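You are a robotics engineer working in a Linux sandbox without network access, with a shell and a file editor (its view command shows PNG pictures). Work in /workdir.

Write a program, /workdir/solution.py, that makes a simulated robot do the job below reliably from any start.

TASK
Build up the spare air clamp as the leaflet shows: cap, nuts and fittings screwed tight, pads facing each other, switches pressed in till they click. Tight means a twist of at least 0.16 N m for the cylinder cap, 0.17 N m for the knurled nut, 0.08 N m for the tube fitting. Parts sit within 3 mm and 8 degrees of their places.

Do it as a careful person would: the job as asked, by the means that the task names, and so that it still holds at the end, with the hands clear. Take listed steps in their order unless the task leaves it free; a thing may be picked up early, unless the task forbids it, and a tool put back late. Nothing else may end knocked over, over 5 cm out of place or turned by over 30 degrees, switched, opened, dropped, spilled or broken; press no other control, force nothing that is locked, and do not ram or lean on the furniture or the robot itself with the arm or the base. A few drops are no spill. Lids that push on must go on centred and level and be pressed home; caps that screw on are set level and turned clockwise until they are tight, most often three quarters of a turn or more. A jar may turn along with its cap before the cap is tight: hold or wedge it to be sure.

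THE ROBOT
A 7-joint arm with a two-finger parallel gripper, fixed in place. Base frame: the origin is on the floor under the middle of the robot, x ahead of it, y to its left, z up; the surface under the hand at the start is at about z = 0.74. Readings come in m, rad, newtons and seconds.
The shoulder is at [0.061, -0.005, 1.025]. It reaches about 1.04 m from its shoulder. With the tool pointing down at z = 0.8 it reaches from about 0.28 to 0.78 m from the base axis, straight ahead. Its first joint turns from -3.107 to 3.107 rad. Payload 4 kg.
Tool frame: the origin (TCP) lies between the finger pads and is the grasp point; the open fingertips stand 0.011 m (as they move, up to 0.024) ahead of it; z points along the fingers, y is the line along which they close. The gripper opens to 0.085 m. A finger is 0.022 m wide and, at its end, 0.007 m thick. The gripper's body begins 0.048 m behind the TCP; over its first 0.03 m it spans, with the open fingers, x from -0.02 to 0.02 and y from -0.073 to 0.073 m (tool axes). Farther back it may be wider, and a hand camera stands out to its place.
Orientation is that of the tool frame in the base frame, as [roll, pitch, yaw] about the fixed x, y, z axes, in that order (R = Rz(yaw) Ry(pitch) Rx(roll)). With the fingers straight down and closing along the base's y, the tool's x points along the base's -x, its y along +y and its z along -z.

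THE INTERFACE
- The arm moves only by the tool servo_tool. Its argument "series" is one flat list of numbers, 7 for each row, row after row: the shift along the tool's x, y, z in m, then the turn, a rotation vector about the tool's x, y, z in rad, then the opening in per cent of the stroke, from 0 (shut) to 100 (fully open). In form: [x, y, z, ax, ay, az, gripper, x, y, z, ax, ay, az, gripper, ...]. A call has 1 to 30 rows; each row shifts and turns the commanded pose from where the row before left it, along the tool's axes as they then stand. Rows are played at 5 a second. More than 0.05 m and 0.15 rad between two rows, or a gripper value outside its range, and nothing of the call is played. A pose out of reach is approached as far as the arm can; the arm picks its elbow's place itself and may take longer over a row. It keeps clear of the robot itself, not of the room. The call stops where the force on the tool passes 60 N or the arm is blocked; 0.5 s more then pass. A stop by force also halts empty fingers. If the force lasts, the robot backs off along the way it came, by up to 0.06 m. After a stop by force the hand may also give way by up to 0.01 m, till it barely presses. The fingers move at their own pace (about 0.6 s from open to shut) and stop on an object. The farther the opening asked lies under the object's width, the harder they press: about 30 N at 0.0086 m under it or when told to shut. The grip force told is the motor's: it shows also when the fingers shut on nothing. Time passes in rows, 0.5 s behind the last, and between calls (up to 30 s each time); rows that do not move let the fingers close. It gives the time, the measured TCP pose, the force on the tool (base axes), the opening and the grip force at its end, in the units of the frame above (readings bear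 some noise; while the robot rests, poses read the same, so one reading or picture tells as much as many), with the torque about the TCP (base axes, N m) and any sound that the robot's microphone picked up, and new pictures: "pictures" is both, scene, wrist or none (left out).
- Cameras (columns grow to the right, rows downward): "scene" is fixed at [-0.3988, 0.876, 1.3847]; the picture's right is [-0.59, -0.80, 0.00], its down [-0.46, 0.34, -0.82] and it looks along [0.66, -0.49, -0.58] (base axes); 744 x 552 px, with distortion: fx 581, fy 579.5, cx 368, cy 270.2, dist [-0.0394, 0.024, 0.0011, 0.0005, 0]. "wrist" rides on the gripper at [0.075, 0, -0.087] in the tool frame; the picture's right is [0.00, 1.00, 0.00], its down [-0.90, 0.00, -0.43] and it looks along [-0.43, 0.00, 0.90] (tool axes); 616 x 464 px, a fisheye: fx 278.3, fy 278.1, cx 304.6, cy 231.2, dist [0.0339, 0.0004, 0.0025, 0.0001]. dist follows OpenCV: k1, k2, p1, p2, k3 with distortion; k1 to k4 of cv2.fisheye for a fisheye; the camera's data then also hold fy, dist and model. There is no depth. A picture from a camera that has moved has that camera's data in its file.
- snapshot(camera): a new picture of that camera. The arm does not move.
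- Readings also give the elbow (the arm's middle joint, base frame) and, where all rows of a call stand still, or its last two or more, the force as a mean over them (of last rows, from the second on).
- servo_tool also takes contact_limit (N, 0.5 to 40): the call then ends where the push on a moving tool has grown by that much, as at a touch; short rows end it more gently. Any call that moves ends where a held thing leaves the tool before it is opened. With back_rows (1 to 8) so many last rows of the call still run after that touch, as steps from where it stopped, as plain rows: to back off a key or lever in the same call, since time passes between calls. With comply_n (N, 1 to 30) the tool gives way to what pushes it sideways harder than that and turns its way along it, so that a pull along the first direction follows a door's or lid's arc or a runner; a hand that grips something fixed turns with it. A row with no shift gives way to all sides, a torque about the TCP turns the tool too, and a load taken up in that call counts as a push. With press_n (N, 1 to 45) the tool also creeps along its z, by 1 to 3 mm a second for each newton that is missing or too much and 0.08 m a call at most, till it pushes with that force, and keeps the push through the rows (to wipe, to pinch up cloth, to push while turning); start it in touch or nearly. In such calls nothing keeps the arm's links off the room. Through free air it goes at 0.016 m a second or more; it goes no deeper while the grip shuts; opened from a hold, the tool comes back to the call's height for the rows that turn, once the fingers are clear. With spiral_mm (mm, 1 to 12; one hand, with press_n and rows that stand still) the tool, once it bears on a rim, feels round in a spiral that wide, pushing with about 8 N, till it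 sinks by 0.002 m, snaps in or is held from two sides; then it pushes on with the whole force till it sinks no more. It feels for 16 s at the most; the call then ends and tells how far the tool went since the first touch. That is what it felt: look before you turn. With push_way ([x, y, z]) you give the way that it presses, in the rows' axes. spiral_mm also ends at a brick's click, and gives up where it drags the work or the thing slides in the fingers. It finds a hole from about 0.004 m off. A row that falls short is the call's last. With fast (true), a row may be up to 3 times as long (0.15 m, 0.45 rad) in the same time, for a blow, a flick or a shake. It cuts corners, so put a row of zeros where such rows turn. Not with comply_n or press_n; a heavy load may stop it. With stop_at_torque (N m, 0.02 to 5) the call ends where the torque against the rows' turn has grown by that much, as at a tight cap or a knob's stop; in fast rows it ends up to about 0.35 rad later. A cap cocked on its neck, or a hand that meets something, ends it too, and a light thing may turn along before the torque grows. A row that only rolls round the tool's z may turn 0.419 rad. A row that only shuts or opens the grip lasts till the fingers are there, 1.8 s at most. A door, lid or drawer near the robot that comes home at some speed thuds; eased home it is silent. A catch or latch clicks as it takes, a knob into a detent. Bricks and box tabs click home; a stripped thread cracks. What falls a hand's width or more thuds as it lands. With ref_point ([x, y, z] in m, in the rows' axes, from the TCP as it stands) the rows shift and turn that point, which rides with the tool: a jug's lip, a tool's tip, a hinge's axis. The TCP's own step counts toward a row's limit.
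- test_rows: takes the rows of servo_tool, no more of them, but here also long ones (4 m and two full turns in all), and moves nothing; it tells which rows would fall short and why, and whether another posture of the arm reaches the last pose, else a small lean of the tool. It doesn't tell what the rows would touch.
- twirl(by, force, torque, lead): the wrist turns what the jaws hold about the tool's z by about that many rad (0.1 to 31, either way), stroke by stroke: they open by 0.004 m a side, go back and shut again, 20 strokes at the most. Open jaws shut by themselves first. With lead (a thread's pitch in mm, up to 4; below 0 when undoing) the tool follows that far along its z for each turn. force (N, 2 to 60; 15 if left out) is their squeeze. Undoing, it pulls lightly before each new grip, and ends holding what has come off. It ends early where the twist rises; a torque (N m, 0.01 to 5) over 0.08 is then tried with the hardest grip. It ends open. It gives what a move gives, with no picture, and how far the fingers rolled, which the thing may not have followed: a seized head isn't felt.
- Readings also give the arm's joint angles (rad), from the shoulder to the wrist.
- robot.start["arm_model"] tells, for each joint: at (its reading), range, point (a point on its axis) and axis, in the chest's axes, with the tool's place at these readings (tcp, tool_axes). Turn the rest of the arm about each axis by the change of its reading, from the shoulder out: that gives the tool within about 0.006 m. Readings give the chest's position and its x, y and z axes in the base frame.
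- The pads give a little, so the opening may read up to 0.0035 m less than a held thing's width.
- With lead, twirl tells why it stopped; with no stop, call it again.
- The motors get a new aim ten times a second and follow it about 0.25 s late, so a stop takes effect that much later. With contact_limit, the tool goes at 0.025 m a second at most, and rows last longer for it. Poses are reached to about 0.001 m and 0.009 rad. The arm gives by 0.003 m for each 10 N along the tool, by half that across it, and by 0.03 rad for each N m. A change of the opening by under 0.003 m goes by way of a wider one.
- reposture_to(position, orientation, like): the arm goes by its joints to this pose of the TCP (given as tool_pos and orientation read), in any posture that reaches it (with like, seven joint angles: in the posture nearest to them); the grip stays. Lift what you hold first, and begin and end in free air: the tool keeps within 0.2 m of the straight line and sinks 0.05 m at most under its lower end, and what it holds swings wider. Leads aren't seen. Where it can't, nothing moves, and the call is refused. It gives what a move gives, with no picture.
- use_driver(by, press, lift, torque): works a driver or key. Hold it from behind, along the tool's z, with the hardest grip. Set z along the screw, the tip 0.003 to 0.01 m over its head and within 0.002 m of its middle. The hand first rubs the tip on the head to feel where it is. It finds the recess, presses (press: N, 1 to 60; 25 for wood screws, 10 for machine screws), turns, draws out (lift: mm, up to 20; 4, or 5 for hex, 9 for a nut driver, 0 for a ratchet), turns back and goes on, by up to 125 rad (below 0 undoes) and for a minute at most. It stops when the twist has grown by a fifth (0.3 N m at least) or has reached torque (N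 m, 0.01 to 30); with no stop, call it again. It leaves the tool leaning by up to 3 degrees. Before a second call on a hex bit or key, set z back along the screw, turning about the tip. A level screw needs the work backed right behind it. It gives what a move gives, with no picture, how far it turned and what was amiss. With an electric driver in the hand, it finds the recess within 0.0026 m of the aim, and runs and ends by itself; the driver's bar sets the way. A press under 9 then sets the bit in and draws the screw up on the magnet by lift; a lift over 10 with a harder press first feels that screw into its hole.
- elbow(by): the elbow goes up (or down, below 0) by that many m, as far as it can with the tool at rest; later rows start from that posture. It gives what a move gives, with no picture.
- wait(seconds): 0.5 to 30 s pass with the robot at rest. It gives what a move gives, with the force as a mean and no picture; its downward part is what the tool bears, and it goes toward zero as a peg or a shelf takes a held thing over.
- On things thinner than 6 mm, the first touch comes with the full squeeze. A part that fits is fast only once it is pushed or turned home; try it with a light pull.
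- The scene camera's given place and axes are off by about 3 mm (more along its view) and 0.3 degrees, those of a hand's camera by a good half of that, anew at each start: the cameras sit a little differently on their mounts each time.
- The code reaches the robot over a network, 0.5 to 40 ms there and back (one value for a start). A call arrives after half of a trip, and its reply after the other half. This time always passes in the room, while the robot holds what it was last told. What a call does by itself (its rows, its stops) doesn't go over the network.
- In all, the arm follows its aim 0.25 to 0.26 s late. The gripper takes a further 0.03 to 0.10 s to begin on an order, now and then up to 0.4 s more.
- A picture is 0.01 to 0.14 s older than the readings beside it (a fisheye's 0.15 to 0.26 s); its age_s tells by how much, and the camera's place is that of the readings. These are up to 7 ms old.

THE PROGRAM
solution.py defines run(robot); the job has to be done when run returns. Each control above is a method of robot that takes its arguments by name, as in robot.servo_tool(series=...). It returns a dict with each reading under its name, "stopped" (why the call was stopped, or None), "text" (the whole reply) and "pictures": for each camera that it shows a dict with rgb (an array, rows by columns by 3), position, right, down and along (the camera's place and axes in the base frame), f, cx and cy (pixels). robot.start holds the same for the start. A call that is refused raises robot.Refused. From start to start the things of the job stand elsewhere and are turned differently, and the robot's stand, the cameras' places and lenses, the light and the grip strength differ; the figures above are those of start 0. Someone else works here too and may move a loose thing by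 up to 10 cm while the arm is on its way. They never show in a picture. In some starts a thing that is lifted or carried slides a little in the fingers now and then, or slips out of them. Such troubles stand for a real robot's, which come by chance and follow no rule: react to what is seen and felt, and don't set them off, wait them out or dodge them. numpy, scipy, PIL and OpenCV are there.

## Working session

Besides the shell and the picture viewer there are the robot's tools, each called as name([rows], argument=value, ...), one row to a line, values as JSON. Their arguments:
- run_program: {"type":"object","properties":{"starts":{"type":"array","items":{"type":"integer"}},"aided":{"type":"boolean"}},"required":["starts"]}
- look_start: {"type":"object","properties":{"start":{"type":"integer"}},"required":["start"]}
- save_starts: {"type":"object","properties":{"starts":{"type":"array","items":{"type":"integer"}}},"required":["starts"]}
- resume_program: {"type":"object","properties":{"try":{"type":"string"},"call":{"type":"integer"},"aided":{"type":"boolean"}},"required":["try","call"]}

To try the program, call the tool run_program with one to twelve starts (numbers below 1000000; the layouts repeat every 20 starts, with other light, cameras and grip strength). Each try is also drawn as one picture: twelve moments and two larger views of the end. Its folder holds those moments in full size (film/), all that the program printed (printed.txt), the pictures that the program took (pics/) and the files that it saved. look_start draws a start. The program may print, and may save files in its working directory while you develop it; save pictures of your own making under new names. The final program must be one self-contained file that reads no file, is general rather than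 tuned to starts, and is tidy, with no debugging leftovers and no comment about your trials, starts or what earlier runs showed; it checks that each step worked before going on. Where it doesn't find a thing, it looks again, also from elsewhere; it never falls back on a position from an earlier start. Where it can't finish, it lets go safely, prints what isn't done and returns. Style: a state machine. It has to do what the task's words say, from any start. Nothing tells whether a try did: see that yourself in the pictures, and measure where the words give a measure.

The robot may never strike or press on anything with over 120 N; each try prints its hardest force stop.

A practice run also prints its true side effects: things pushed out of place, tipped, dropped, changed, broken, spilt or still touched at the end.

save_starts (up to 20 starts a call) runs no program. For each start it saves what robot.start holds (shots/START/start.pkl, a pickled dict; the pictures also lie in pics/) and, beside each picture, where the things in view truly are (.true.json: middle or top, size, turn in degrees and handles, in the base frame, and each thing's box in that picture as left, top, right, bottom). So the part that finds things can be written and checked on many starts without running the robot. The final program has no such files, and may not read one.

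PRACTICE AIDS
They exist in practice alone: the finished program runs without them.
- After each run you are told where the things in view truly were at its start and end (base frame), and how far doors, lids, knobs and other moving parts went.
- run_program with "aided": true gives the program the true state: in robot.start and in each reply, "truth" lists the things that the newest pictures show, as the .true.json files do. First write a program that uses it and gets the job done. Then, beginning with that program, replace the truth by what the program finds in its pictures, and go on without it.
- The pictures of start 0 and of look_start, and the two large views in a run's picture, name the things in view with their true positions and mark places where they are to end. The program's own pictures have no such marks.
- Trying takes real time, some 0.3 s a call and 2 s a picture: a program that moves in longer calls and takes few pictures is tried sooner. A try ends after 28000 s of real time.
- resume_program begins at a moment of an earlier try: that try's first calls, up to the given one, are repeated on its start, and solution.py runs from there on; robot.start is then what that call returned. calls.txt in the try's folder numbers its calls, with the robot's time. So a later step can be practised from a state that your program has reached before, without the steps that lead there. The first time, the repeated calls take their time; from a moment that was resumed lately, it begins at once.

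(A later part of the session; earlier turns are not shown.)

View /workdir/v/scenes2.png

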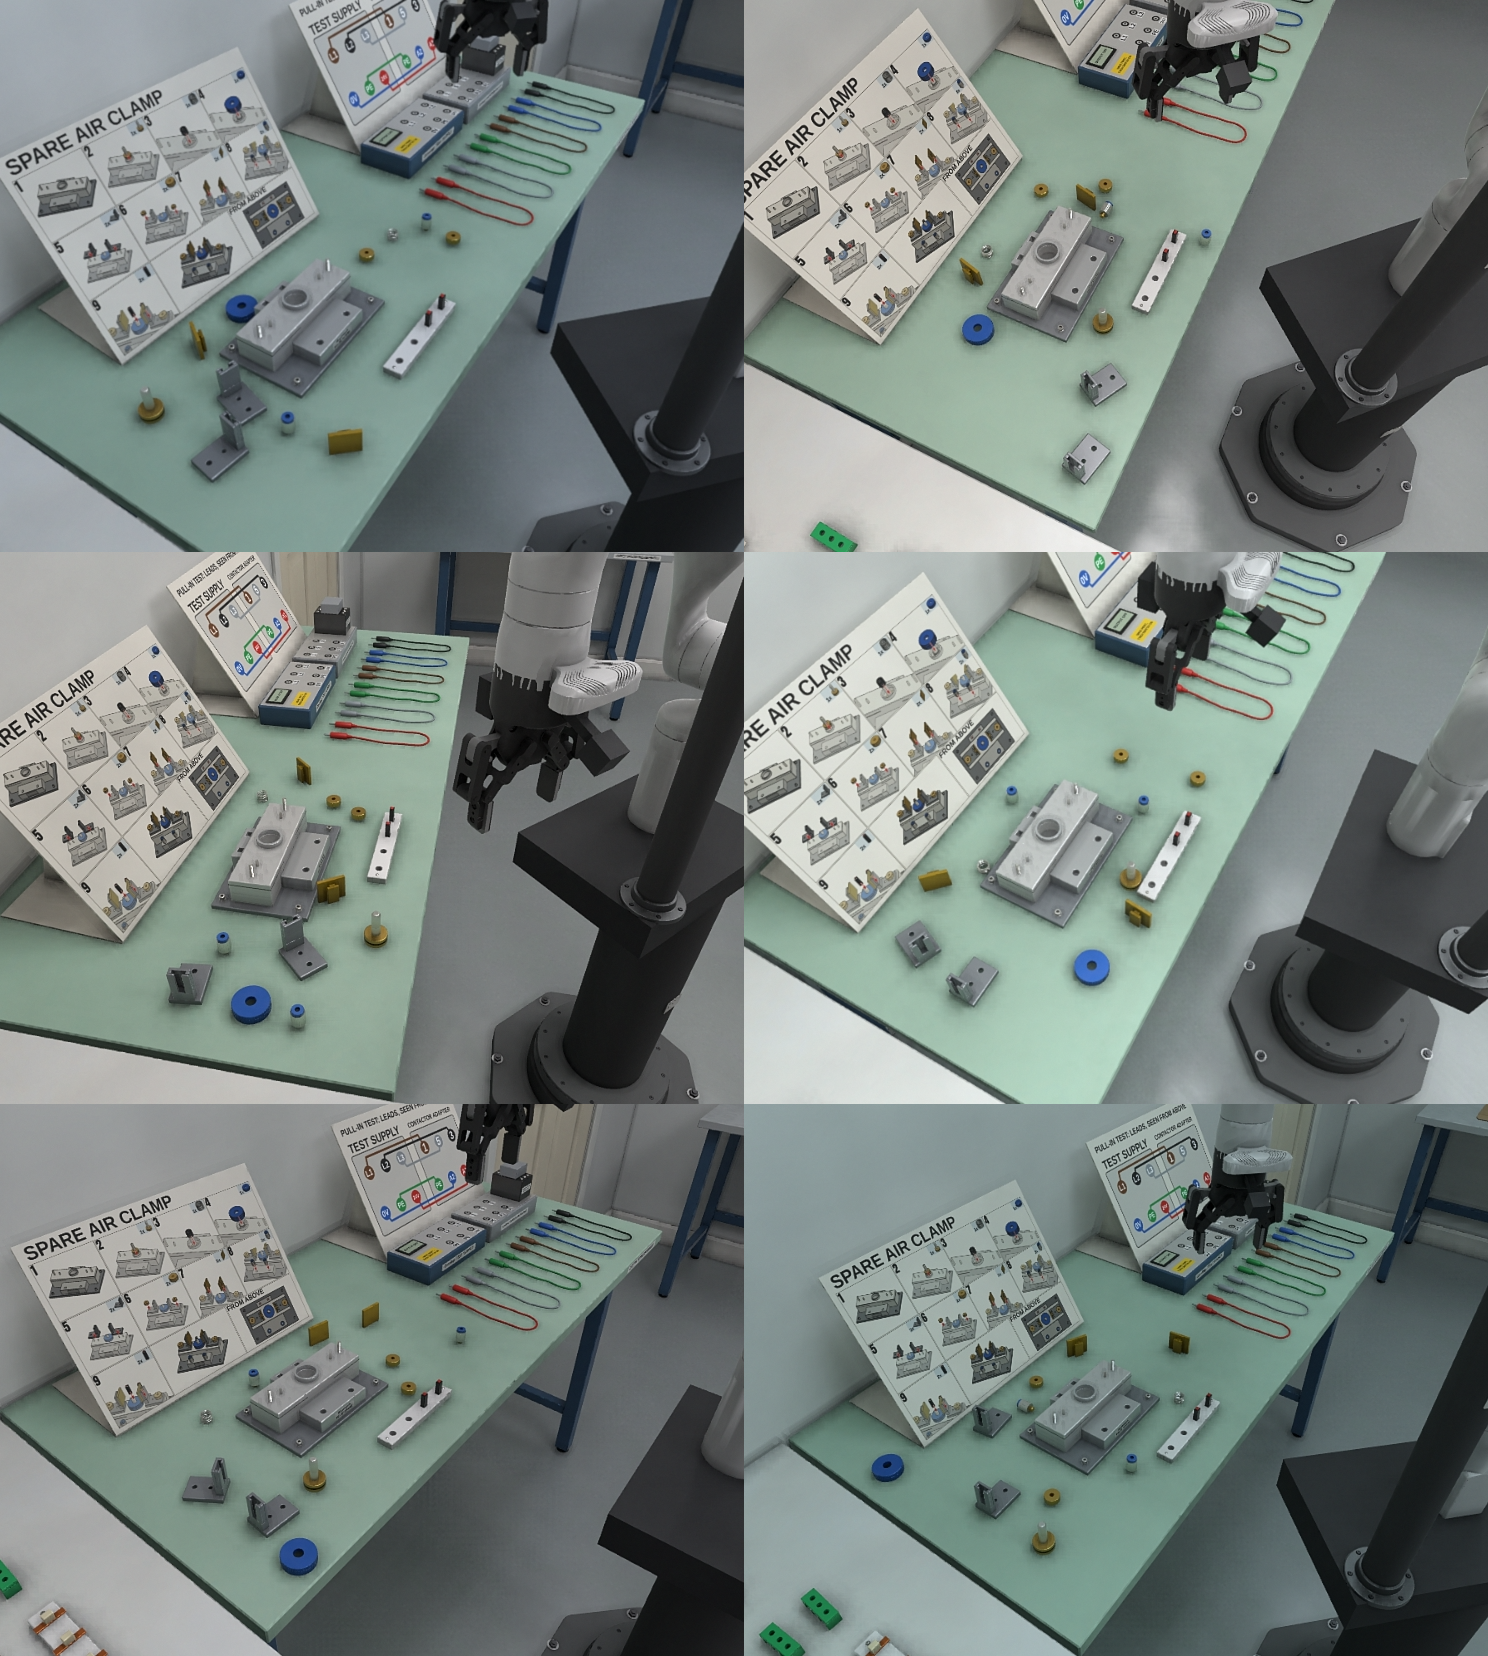

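look_start(start=9)

```text
t: 0.0
tool_pos: [0.074, 0.3692, 1.1106]
orientation: [-3.142, 0.0, 3.141]
ft_force: [0.6, -0.4, 0.3]
ft_torque: [0.0, -0.02, 0.0]
opening: 0.0851
finger_force: 0.1
joint angles: [1.503, 0.134, -0.031, 1.506, 0.003, 1.501, 1.607]
elbow: [0.0685, 0.0559, 1.4426]
chest position: [0.0001, -0.0001, 1.0249]
chest axes: [[1.0, 0.0, 0.0], [0.0, 1.0, 0.0], [0.0, 0.0, 1.0]]
pictures: runs/002_start9/pics/000_scene.png, runs/002_start9/pics/000_wrist.png
```

View /workdir/runs/002_start9/pics/000_scene.png

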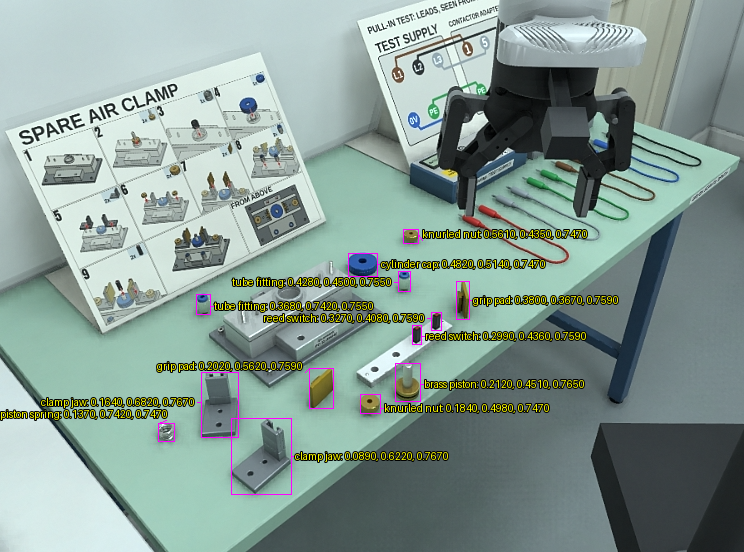

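```bash
cd /workdir; ls -R runs; grep -h -o '{"name": "leaflet"[^}]*}' shots/*/pics/*.true.json; cat shots/*/pics/*.true.json | grep -o '"name": "[^"]*"' | sort | uniq -c;  grep -h -o '{"name": "tube fitting"[^}]*"tilt": 9[^}]*}' shots/*/pics/000_scene.true.json
```

```text
runs:
002_start9

runs/002_start9:
pics

runs/002_start9/pics:
000_scene.json
000_scene.png
000_wrist.json
000_wrist.png
{"name": "leaflet", "centre": [0.49, 0.616, 0.873], "size": [0.42, 0.193, 0.265], "yaw": -43.0, "tilt": 0, "foot_top_z": [0.74, 1.005], "box": [445, 83, 722, 393]}
{"name": "leaflet", "centre": [0.49, 0.616, 0.873], "size": [0.42, 0.193, 0.265], "yaw": -43.0, "tilt": 0, "foot_top_z": [0.74, 1.005], "box": [290, 237, 607, 489]}
{"name": "leaflet", "centre": [0.776, 0.274, 0.873], "size": [0.42, 0.193, 0.265], "yaw": -88.0, "tilt": 0, "foot_top_z": [0.74, 1.005], "box": [-16, 36, 294, 372]}
{"name": "leaflet", "centre": [0.776, 0.274, 0.873], "size": [0.42, 0.193, 0.265], "yaw": -88.0, "tilt": 0, "foot_top_z": [0.74, 1.005], "box": [244, 281, 525, 469]}
     40 "name": "brass piston"
     80 "name": "clamp jaw"
     12 "name": "contact bridge"
     40 "name": "cylinder cap"
      4 "name": "grey lead"
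     80 "name": "grip pad"
     80 "name": "knurled nut"
      4 "name": "leaflet"
     40 "name": "piston spring"
     24 "name": "red lead"
     30 "name": "red plug"
     80 "name": "reed switch"
     80 "name": "tube fitting"
{"name": "tube fitting", "centre": [0.356, 0.421, 0.748], "size": [0.017, 0.017, 0.03], "yaw": -135.0, "tilt": 90, "foot_top_z": [0.738, 0.758], "box": [355, 201, 369, 219]}
{"name": "tube fitting", "centre": [0.344, 0.604, 0.748], "size": [0.017, 0.017, 0.03], "yaw": 137.0, "tilt": 90, "foot_top_z": [0.737, 0.76], "box": [273, 295, 290, 309]}
{"name": "tube fitting", "centre": [0.546, 0.171, 0.748], "size": [0.017, 0.017, 0.03], "yaw": 9.0, "tilt": 90, "foot_top_z": [0.738, 0.758], "box": [467, 248, 482, 258]}
{"name": "tube fitting", "centre": [0.584, 0.155, 0.748], "size": [0.017, 0.017, 0.03], "yaw": -170.0, "tilt": 90, "foot_top_z": [0.737, 0.76], "box": [487, 361, 506, 381]}
```

```bash
cd /workdir; mkdir -p dev; cat > dev/base.py <<'EOF'
import numpy as np, cv2, pickle, time
from scipy.spatial.transform import Rotation as Rot

CAM_P = np.array([0.075, 0, -0.087])

def rot_of(r):
    return Rot.from_euler('xyz', r['orientation']).as_matrix()

def down(yaw, lean=0.0):
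    """Tool pointing down; the camera looks towards heading yaw; lean raises the fingers towards that heading."""
    return (Rot.from_euler('z', yaw) * Rot.from_euler('y', -lean)).as_matrix() @ np.diag([-1., 1, -1])

class Arm:
    def __init__(s, robot):
        s.robot = robot; s.r = robot.start; s.g = 100.0; s.n = 0; s.log = []
    @property
    def p(s): return np.array(s.r['tool_pos'], float)
    @property
    def R(s): return rot_of(s.r)
    def rows(s, p0, R0, p1, R1, g, step=0.045, turn=0.14):
        w = Rot.from_matrix(R0.T @ R1).as_rotvec()
        n = max(1, int(np.ceil(max(np.linalg.norm(p1 - p0) / step, np.linalg.norm(w) / turn))))
        out = []
        for i in range(n):
            Ri = R0 @ Rot.from_rotvec(w * i / n).as_matrix()
            out.append([*(Ri.T @ (p1 - p0) / n), *(w / n), g])
        return out
    def servo(s, rows, **k):
        s.r = s.robot.servo_tool(series=[float(x) for r in rows for x in r], **k)
        return s.r
    def go(s, p, R=None, g=None, step=0.045, **k):
        if g is not None: s.g = g
        R = s.R if R is None else R
        rows = s.rows(s.p, s.R, np.array(p, float), R, s.g, step)
        while rows:
            s.servo(rows[:30], **k); rows = rows[30:]
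        print('go', np.round(p, 4), 'err mm', np.round((s.p - p) * 1000, 1), np.round(Rot.from_matrix(s.R.T @ R).as_rotvec(), 3), s.r['stopped'], s.r['joint angles'])
        return s.r
    def snap(s, cam='wrist', tag=''):
        r = s.robot.snapshot(camera=cam)
        pic = r['pictures'][cam]
        d = dict(pic); d['tool_pos'] = s.p; d['R'] = s.R; d['truth'] = r.get('truth'); d['tag'] = tag
        pickle.dump(d, open(f'snap{s.n:03d}.pkl', 'wb')); s.n += 1
        return pic
EOF
cat > dev/e1.py <<'EOF'
def run(robot):
    import os, sys
    print(os.getcwd(), os.listdir('.'), os.path.exists('/workdir/dev/base.py'))
    a = Arm(robot)
    print(robot.start.get('truth'))
    a.go([0.5, 0.27, 1.05], down(0, 0.4))
    a.snap()
    n = np.array([-0.81, 0, 0.59]); c = np.array([0.776, 0.274, 0.873]); up = np.array([0.59, 0, 0.81])
    R = down(0, 0.42)
    for v, us in ((0.075, (0.15, 0.05, -0.05, -0.15)), (-0.02, (-0.15, -0.05, 0.05, 0.15)), (-0.09, (0.15, 0.05, -0.05))):
        for u in us:
            cam = c + up * v + np.array([0, u, 0]) + n * 0.15
            a.go(cam - R @ CAM_P, R)
            a.snap()
    print(a.r['text'])
    print(a.r.keys())
    a.go([0.55, 0.25, 1.0], down(0))
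    r = robot.snapshot(camera='wrist'); print(r.keys(), r['text'])
EOF
cat dev/base.py dev/e1.py > solution.py
```

```text
(no output)
```

run_program(starts=[19], aided=true)

```text
start 19: the program ran to its end; ended at 22 s after 26 calls; force stops 0; side effects: none; picture: runs/003_start19/film.png
truly, at the start (base frame, m): brass piston middle [0.499, 0.544, 0.765], turned -160.0 degrees; piston spring middle [0.413, 0.204, 0.747], turned -83.0 degrees; clamp jaw middle [0.552, 0.461, 0.767], turned -115.0 degrees; grip pad middle [0.468, 0.084, 0.759], turned -92.0 degrees; clamp jaw middle [0.402, 0.361, 0.767], turned 172.0 degrees; grip pad middle [0.378, 0.004, 0.759], turned -155.0 degrees; cylinder cap middle [0.518, 0.138, 0.747], turned 82.0 degrees; knurled nut middle [0.523, 0.011, 0.747], turned -166.0 degrees; tube fitting middle [0.627, 0.085, 0.755], turned 80.0 degrees; reed switch middle [0.37, 0.197, 0.759], turned -90.0 degrees; knurled nut middle [0.607, 0.151, 0.747], turned -50.0 degrees; tube fitting middle [0.313, 0.28, 0.755], turned -99.0 degrees; reed switch middle [0.37, 0.157, 0.759], turned -90.0 degrees; red plug middle [0.518, -0.101, 0.746], turned -90.0 degrees; red lead middle [0.411, -0.123, 0.743]; leaflet middle [0.776, 0.274, 0.873], turned -88.0 degrees
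truly, at the end (base frame, m): brass piston middle [0.499, 0.544, 0.765], turned -160.0 degrees; piston spring middle [0.413, 0.204, 0.747], turned -83.0 degrees; clamp jaw middle [0.552, 0.461, 0.767], turned -115.0 degrees; grip pad middle [0.468, 0.084, 0.759], turned -92.0 degrees; clamp jaw middle [0.402, 0.361, 0.767], turned 172.0 degrees; grip pad middle [0.378, 0.004, 0.759], turned -155.0 degrees; cylinder cap middle [0.518, 0.138, 0.747], turned 82.0 degrees; knurled nut middle [0.523, 0.011, 0.747], turned -166.0 degrees; tube fitting middle [0.627, 0.085, 0.755], turned 80.0 degrees; reed switch middle [0.37, 0.197, 0.759], turned -90.0 degrees; knurled nut middle [0.607, 0.151, 0.747], turned -50.0 degrees; tube fitting middle [0.313, 0.28, 0.755], turned -99.0 degrees; reed switch middle [0.37, 0.157, 0.759], turned -90.0 degrees; leaflet middle [0.787, 0.27, 0.873], turned -90.0 degrees; red plug middle [0.518, -0.101, 0.746], turned -90.0 degrees
, 'centre': [0.776, 0.274, 0.873], 'size': [0.42, 0.193, 0.265], 'yaw': -88.0, 'tilt': 0, 'foot_top_z': [0.74, 1.005]}]
go [0.5  0.27 1.05] err mm [0.5 0.7 0. ] [-0.001 -0.009 -0.004] None [0.079, 0.429, -0.913, 1.553, 0.714, 1.148, 1.984]
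go [0.8027 0.424  0.9734] err mm [-49.1 -22.1  13.6] [0.001 0.006 0.004] None [0.611, 1.234, -0.681, 0.026, 0.92, 1.534, 2.553]
go [0.8027 0.324  0.9734] err mm [ 0.5 -2.3 -0.3] [ 0.004 -0.001  0.001] None [0.438, 1.211, -0.686, 0.152, 0.864, 1.447, 2.621]
go [0.8027 0.224  0.9734] err mm [-0.5  0.8 -0.1] [-0.001  0.004 -0.003] None [0.154, 1.031, -0.75, 0.658, 0.869, 1.244, 2.517]
go [0.8027 0.124  0.9734] err mm [ 0.6 -0.3  0.5] [-0.003 -0.005  0.001] None [-0.056, 0.967, -0.777, 0.824, 0.826, 1.162, 2.608]
go [0.7467 0.124  0.8964] err mm [ 0.5 -0.7  1. ] [-0.002  0.002 -0.003] None [-0.127, 0.894, -0.716, 1.255, 0.895, 0.867, 2.367]
go [0.7467 0.224  0.8964] err mm [-0.4 -0.  -0.2] [-0.001  0.001  0.001] None [0.079, 0.951, -0.696, 1.119, 0.92, 0.963, 2.258]
go [0.7467 0.324  0.8964] err mm [-0.4 -0.1 -0.1] [0.003 0.002 0.001] None [0.293, 1.044, -0.663, 0.878, 0.911, 1.084, 2.229]
go [0.7467 0.424  0.8964] err mm [-0.2  0.8  1.2] [ 0.002 -0.     0.003] None [0.548, 1.225, -0.632, 0.396, 0.89, 1.293, 2.328]
go [0.7054 0.424  0.8397] err mm [0.  1.3 0.7] [-0.002 -0.001 -0.006] None [0.496, 1.164, -0.627, 0.777, 0.965, 1.101, 2.07]
go [0.7054 0.324  0.8397] err mm [-1.6 -1.7 -1.8] [ 0.003 -0.001 -0.001] None [0.283, 1.019, -0.616, 1.145, 0.983, 0.911, 2.025]
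go [0.7054 0.224  0.8397] err mm [ 1.3  0.8 -1.3] [-0.002  0.003  0.003] None [0.096, 0.934, -0.611, 1.346, 0.998, 0.785, 2.07]
t: 19.8
tool_pos: [0.7067, 0.2248, 0.8384]
orientation: [-3.138, 0.423, -3.138]
ft_force: [-0.8, 0.9, 1.2]
ft_torque: [0.01, 0.0, -0.01]
opening: 0.0855
finger_force: 0.0
joint angles: [0.096, 0.934, -0.611, 1.346, 0.998, 0.785, 2.07]
elbow: [0.3944, 0.0247, 1.2785]
joints allow a turn about the tool's z of: [6.283, -1.047]
chest position: [0.0, -0.0, 1.0249]
chest axes: [[1.0, 0.0, 0.0], [0.0, 1.0, 0.0], [0.0, 0.0, 1.0]]
dict_keys(['stopped', 'text', 't', 'tool_pos', 'orientation', 'ft_force', 'ft_torque', 'opening', 'finger_force', 'joint angles', 'elbow', "joints allow a turn about the tool's z of", 'chest position', 'chest axes', 'truth', 'pictures'])
go [0.55 0.25 1.  ] err mm [0.8 0.1 0.4] [-0.004  0.     0.004] None [0.075, 0.761, -0.874, 1.122, 0.562, 1.489, 2.304]
dict_keys(['stopped', 'text', 'taken', 'truth', 'pictures']) taken
```

```bash
cd /workdir; ls -R runs/003_start19 | head -80; head -c 400 runs/003_start19/printed.txt; echo; cat runs/003_start19/calls.txt | cut -c1-200 | head -30
```

```text
runs/003_start19:
calls.txt
film
film.png
pics
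printed.txt
snap000.pkl
snap001.pkl
snap002.pkl
snap003.pkl
snap004.pkl
snap005.pkl
snap006.pkl
snap007.pkl
snap008.pkl
snap009.pkl
snap010.pkl
snap011.pkl
solution.py

runs/003_start19/film:
00_0s.png
01_0s.png
02_5s.png
03_5s.png
04_11s.png
05_11s.png
06_16s.png
07_16s.png
08_22s.png
09_22s.png
10_22s.png
11_22s.png

runs/003_start19/pics:
000_scene.json
000_scene.png
000_wrist.json
000_wrist.png
002_wrist.json
002_wrist.png
004_wrist.json
004_wrist.png
007_wrist.json
007_wrist.png
009_wrist.json
009_wrist.png
011_wrist.json
011_wrist.png
013_wrist.json
013_wrist.png
016_wrist.json
016_wrist.png
018_wrist.json
018_wrist.png
020_wrist.json
020_wrist.png
023_wrist.json
023_wrist.png
025_wrist.json
025_wrist.png
027_wrist.json
027_wrist.png
030_wrist.json
030_wrist.png
/workdir/runs/003_start19 ['.link', 'solution.py', 'printed.txt', 'pics'] True
[{'name': 'brass piston', 'centre': [0.499, 0.544, 0.765], 'size': [0.031, 0.031, 0.05], 'yaw': -160.0, 'tilt': 0, 'foot_top_z': [0.74, 0.79]}, {'name': 'piston spring', 'centre': [0.413, 0.204, 0.747], 'size': [0.018, 0.018, 0.015], 'yaw': -83.0, 'tilt': 0, 'foot_top_z': [0.74, 0.755]}, {'name': 'clamp jaw', 'centre': 
1 1.2 s servo_tool
2 1.2 s snapshot
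3 4.0 s servo_tool
4 4.1 s snapshot
5 5.2 s servo_tool
6 5.3 s snapshot
7 6.5 s servo_tool
8 6.6 s snapshot
9 8.1 s servo_tool
10 8.2 s snapshot
11 9.5 s servo_tool
12 9.5 s snapshot
13 10.7 s servo_tool
14 10.7 s snapshot
15 12.7 s servo_tool
16 12.7 s snapshot
17 14.0 s servo_tool
18 14.1 s snapshot
19 15.8 s servo_tool
20 15.9 s snapshot
21 17.8 s servo_tool
22 17.9 s snapshot
23 19.8 s servo_tool
24 19.8 s snapshot
25 21.8 s servo_tool
26 21.8 s snapshot
```

View /workdir/runs/003_start19/film.png

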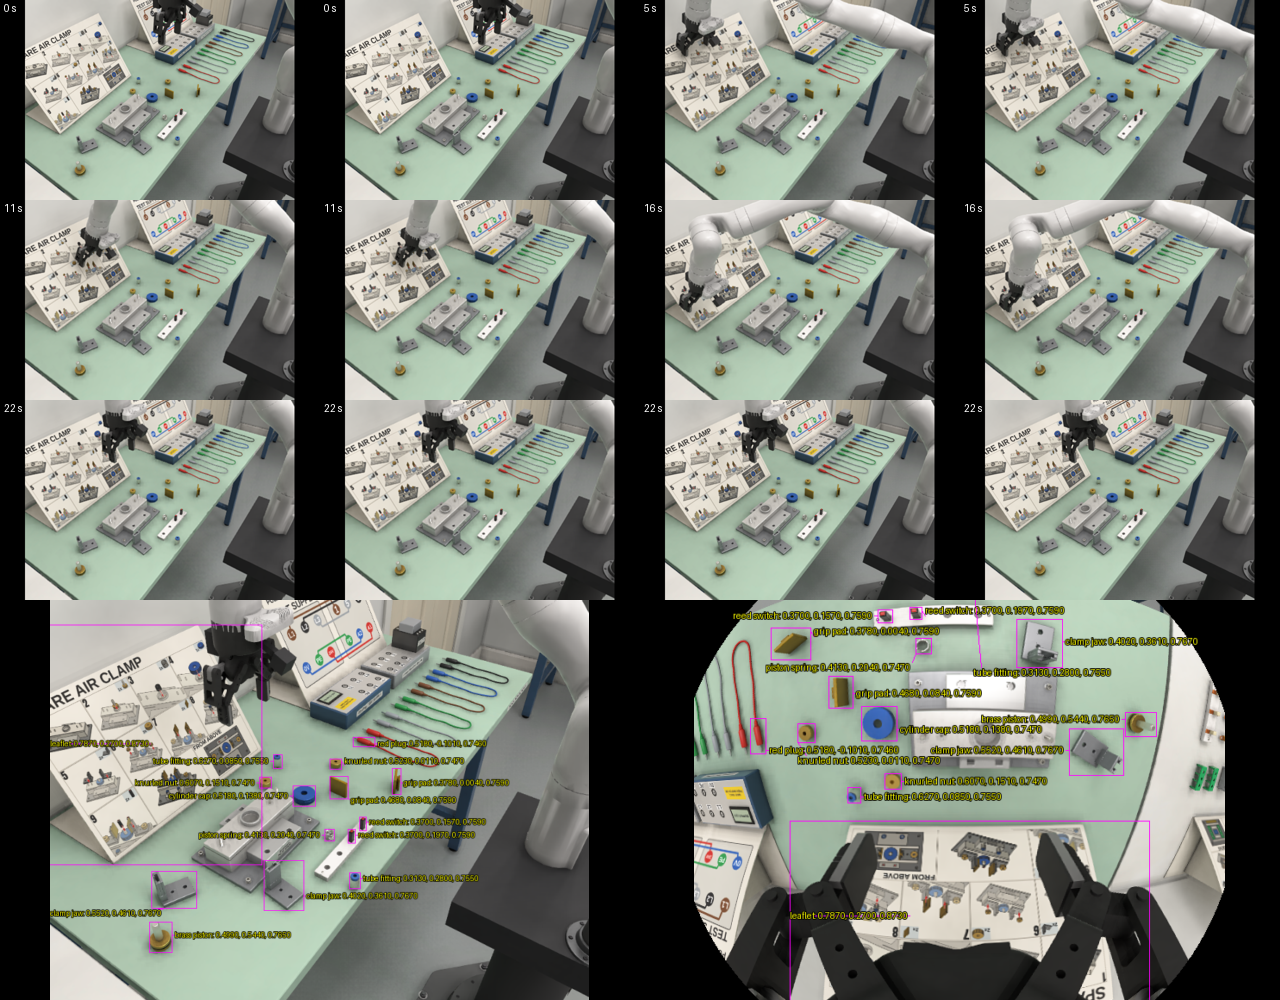

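```bash
cd /workdir; python3 -c "
import cv2,numpy as np,pickle
ims=[cv2.resize(pickle.load(open(f'runs/003_start19/snap{i:03d}.pkl','rb'))['rgb'][::-1,::-1,::-1][100:,60:560],None,fx=1.8,fy=1.8,interpolation=cv2.INTER_CUBIC) for i in range(12)]
for g in range(3):
    a=ims[g*4:g*4+4]
    cv2.imwrite(f'v/leaf{g}.png',np.vstack([np.hstack(a[:2]),np.hstack(a[2:])]))
"
```

```text
(no output)
```

View /workdir/v/leaf0.png

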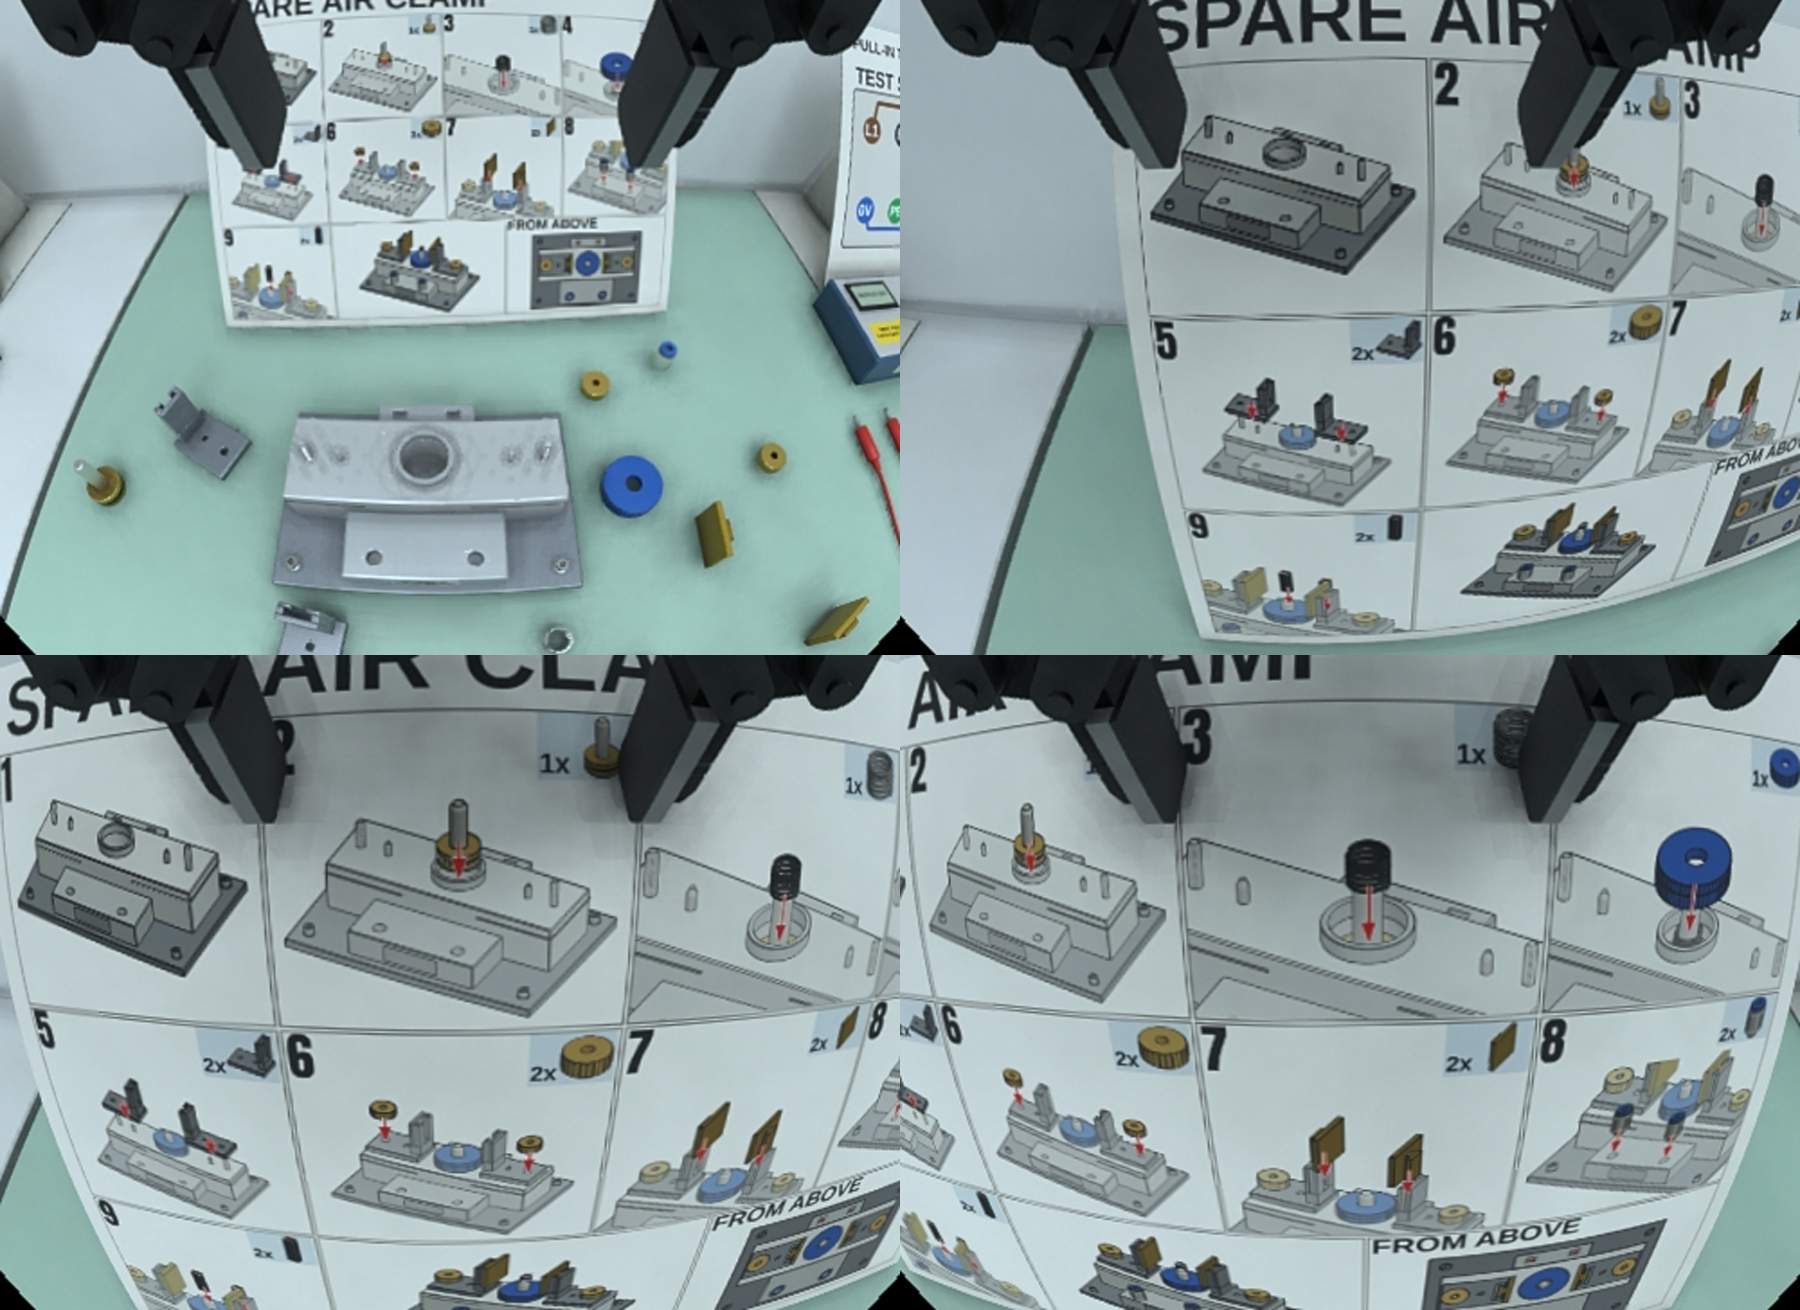

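View /workdir/v/leaf1.png

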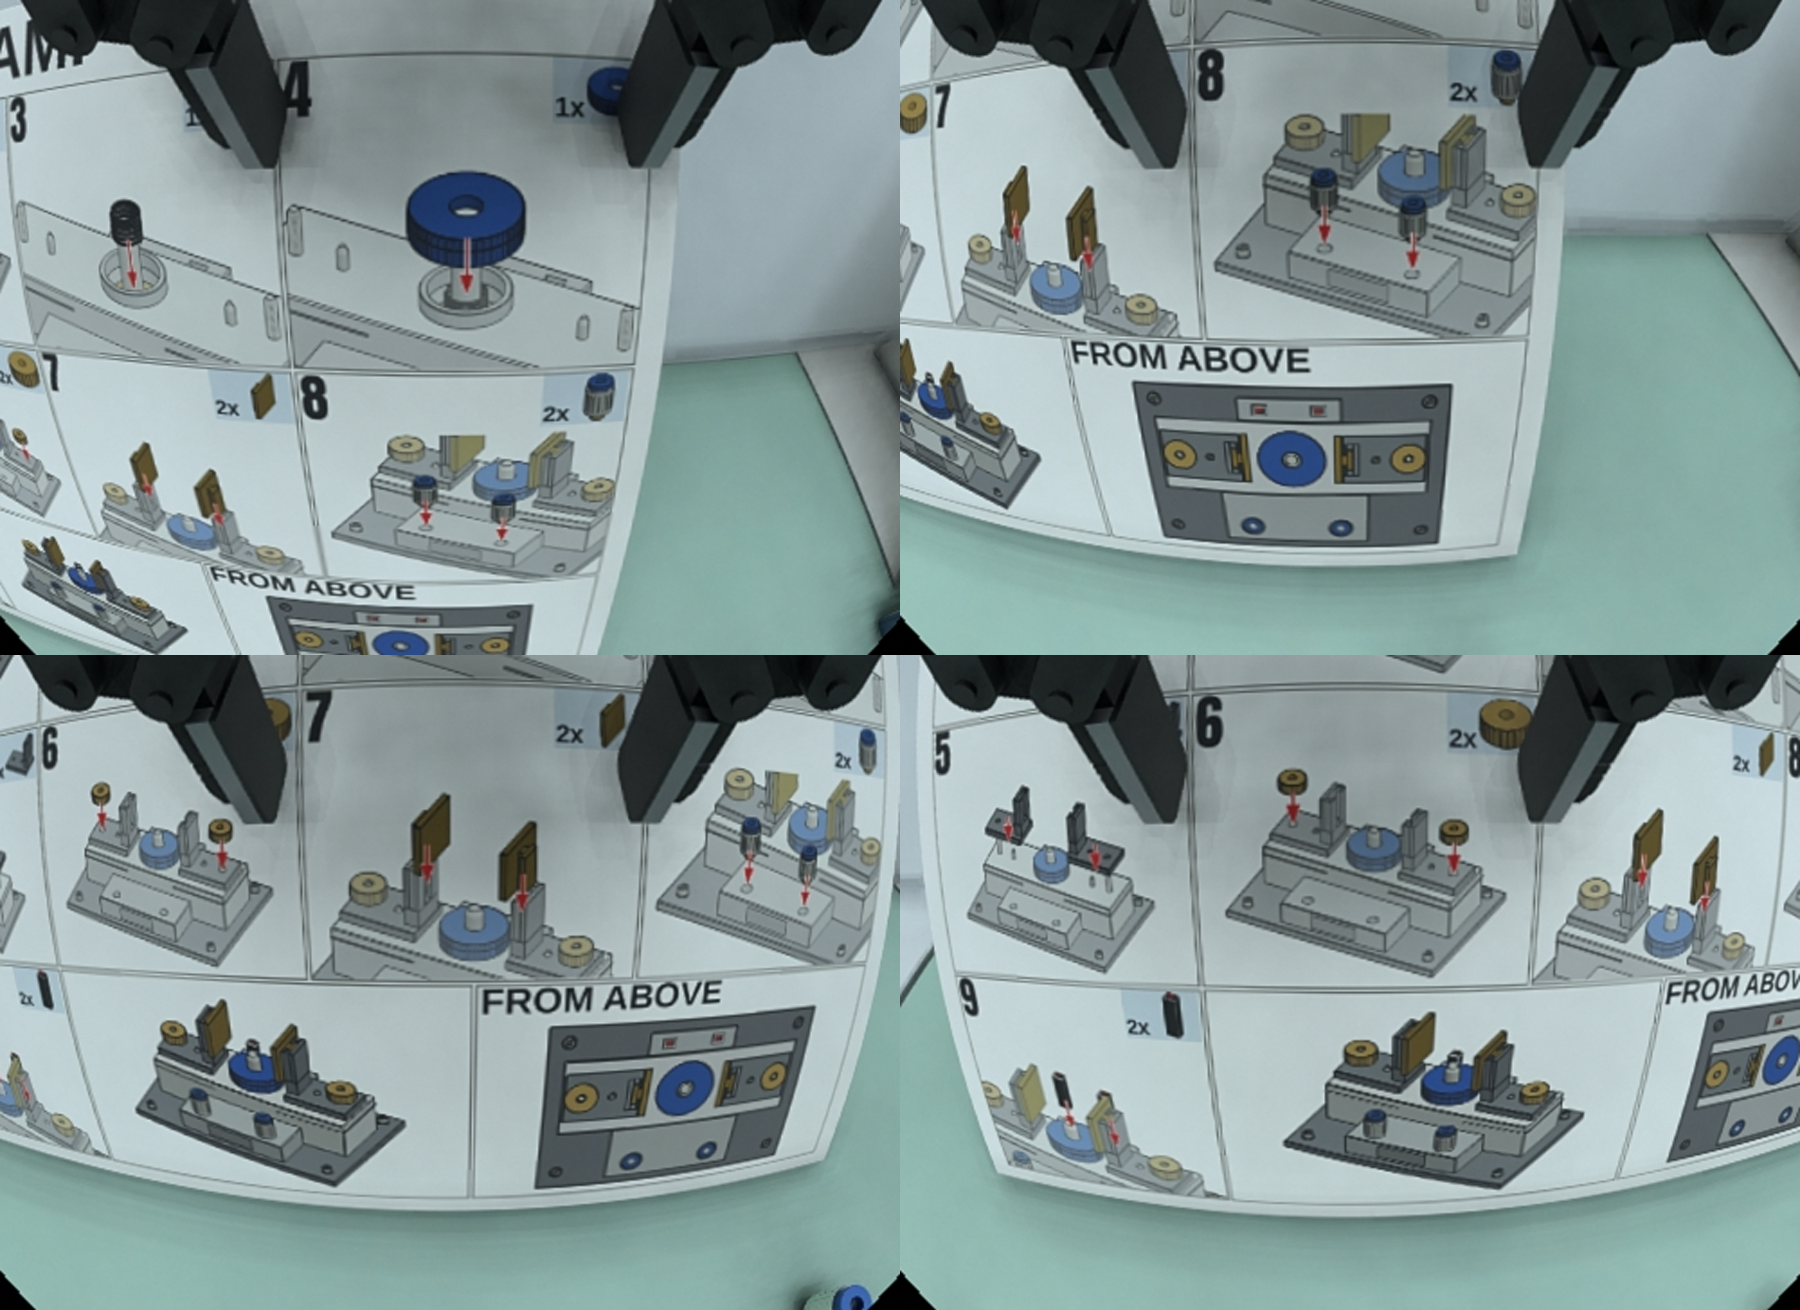

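View /workdir/v/leaf2.png

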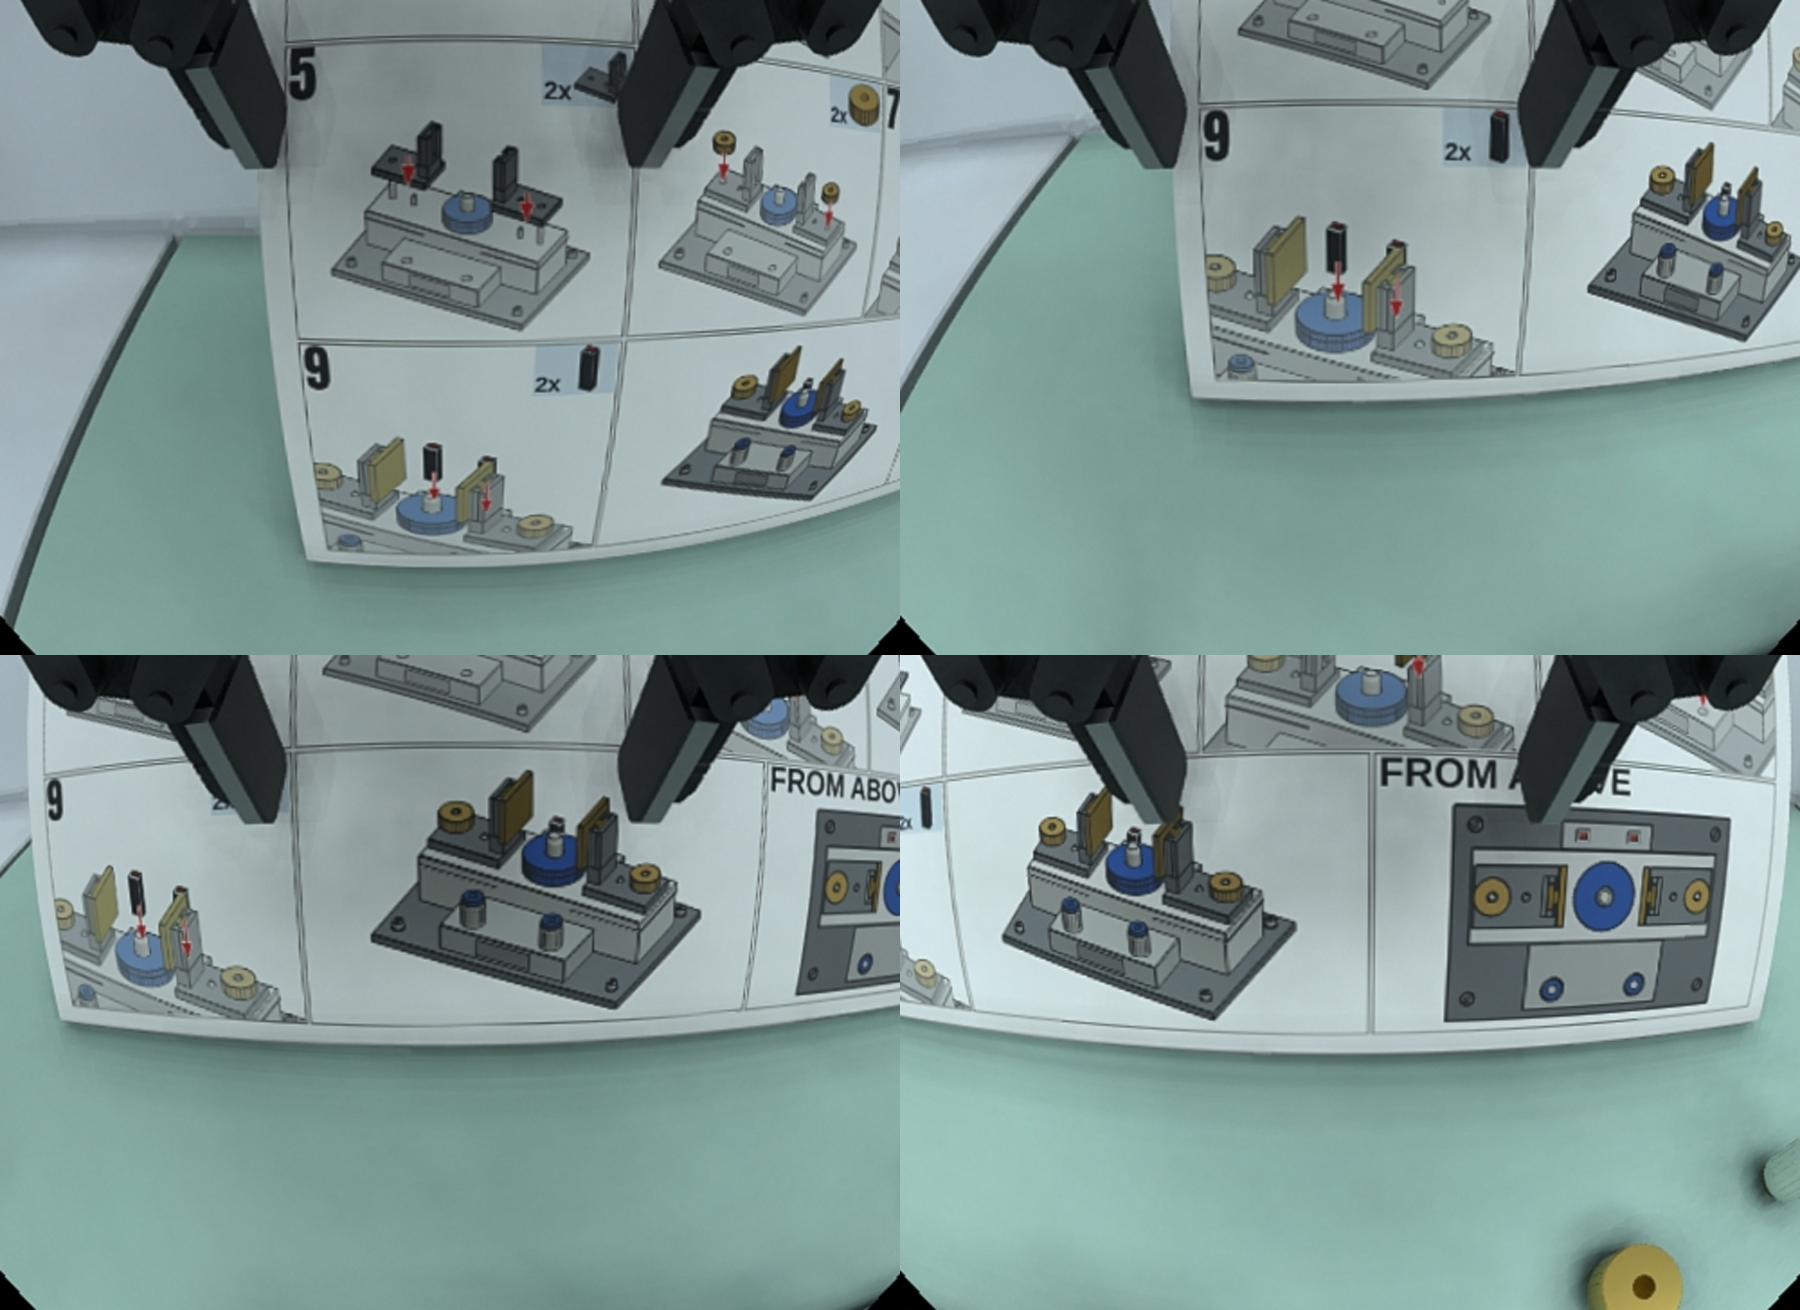

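```bash
cd /workdir
cat > dev/e2.py <<'EOF'
def run(robot):
    a = Arm(robot)
    T = robot.start['truth']
    def view(c, h, lean, d, tag):
        R = down(h, lean)
        axis = R @ np.array([-0.3, 0, 0.954])
        cam = np.array(c) - axis * d
        p = cam - R @ CAM_P
        p[2] = max(p[2], 0.835)
        a.go(p, R); a.snap(tag=tag)
    F = np.array([0.545, 0.265, 0.78])
    a.go([0.5, 0.27, 0.95], down(0))
    for h in (0, -1.57, -3.14, -4.71):
        for lean in (-0.3, 0.35):
            if h == -3.14 and lean > 0: lean = 0.15
            view(F, h, lean, 0.19, 'fix')
    a.go([0.5, 0.27, 0.95], down(-3.14)); a.go([0.5, 0.27, 0.95], down(-1.57)); a.go([0.5, 0.27, 0.95], down(0))
    for c in ([0.55, 0.2, 0.785], [0.55, 0.33, 0.785], [0.59, 0.265, 0.785], [0.50, 0.265, 0.785]):
        view(c, 0, -0.2, 0.14, 'fixnear')
    done = set()
    for t in T:
        if t['name'] in ('brass piston', 'piston spring', 'clamp jaw', 'grip pad', 'cylinder cap', 'knurled nut', 'tube fitting', 'reed switch') and t['name'] not in done:
            done.add(t['name'])
            c = np.array(t['centre'])
            a.go([c[0], c[1], 0.9], down(0))
            for h, lean in ((0, 0.6), (0, -0.2), (-1.57, 0.5), (-3.14, 0.4)) if t['name'] in ('clamp jaw', 'grip pad', 'reed switch') else ((0, 0.6), (0, -0.2)):
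                a.go([a.p[0], a.p[1], 0.9])
                R = down(h, lean)
                view(c, h, lean, 0.12, t['name'])
            a.go([a.p[0], a.p[1], 0.9])
            if h < -2: a.go([c[0], c[1], 0.9], down(-1.57))
EOF
cat dev/base.py dev/e2.py > solution.py
```

```text
(no output)
```

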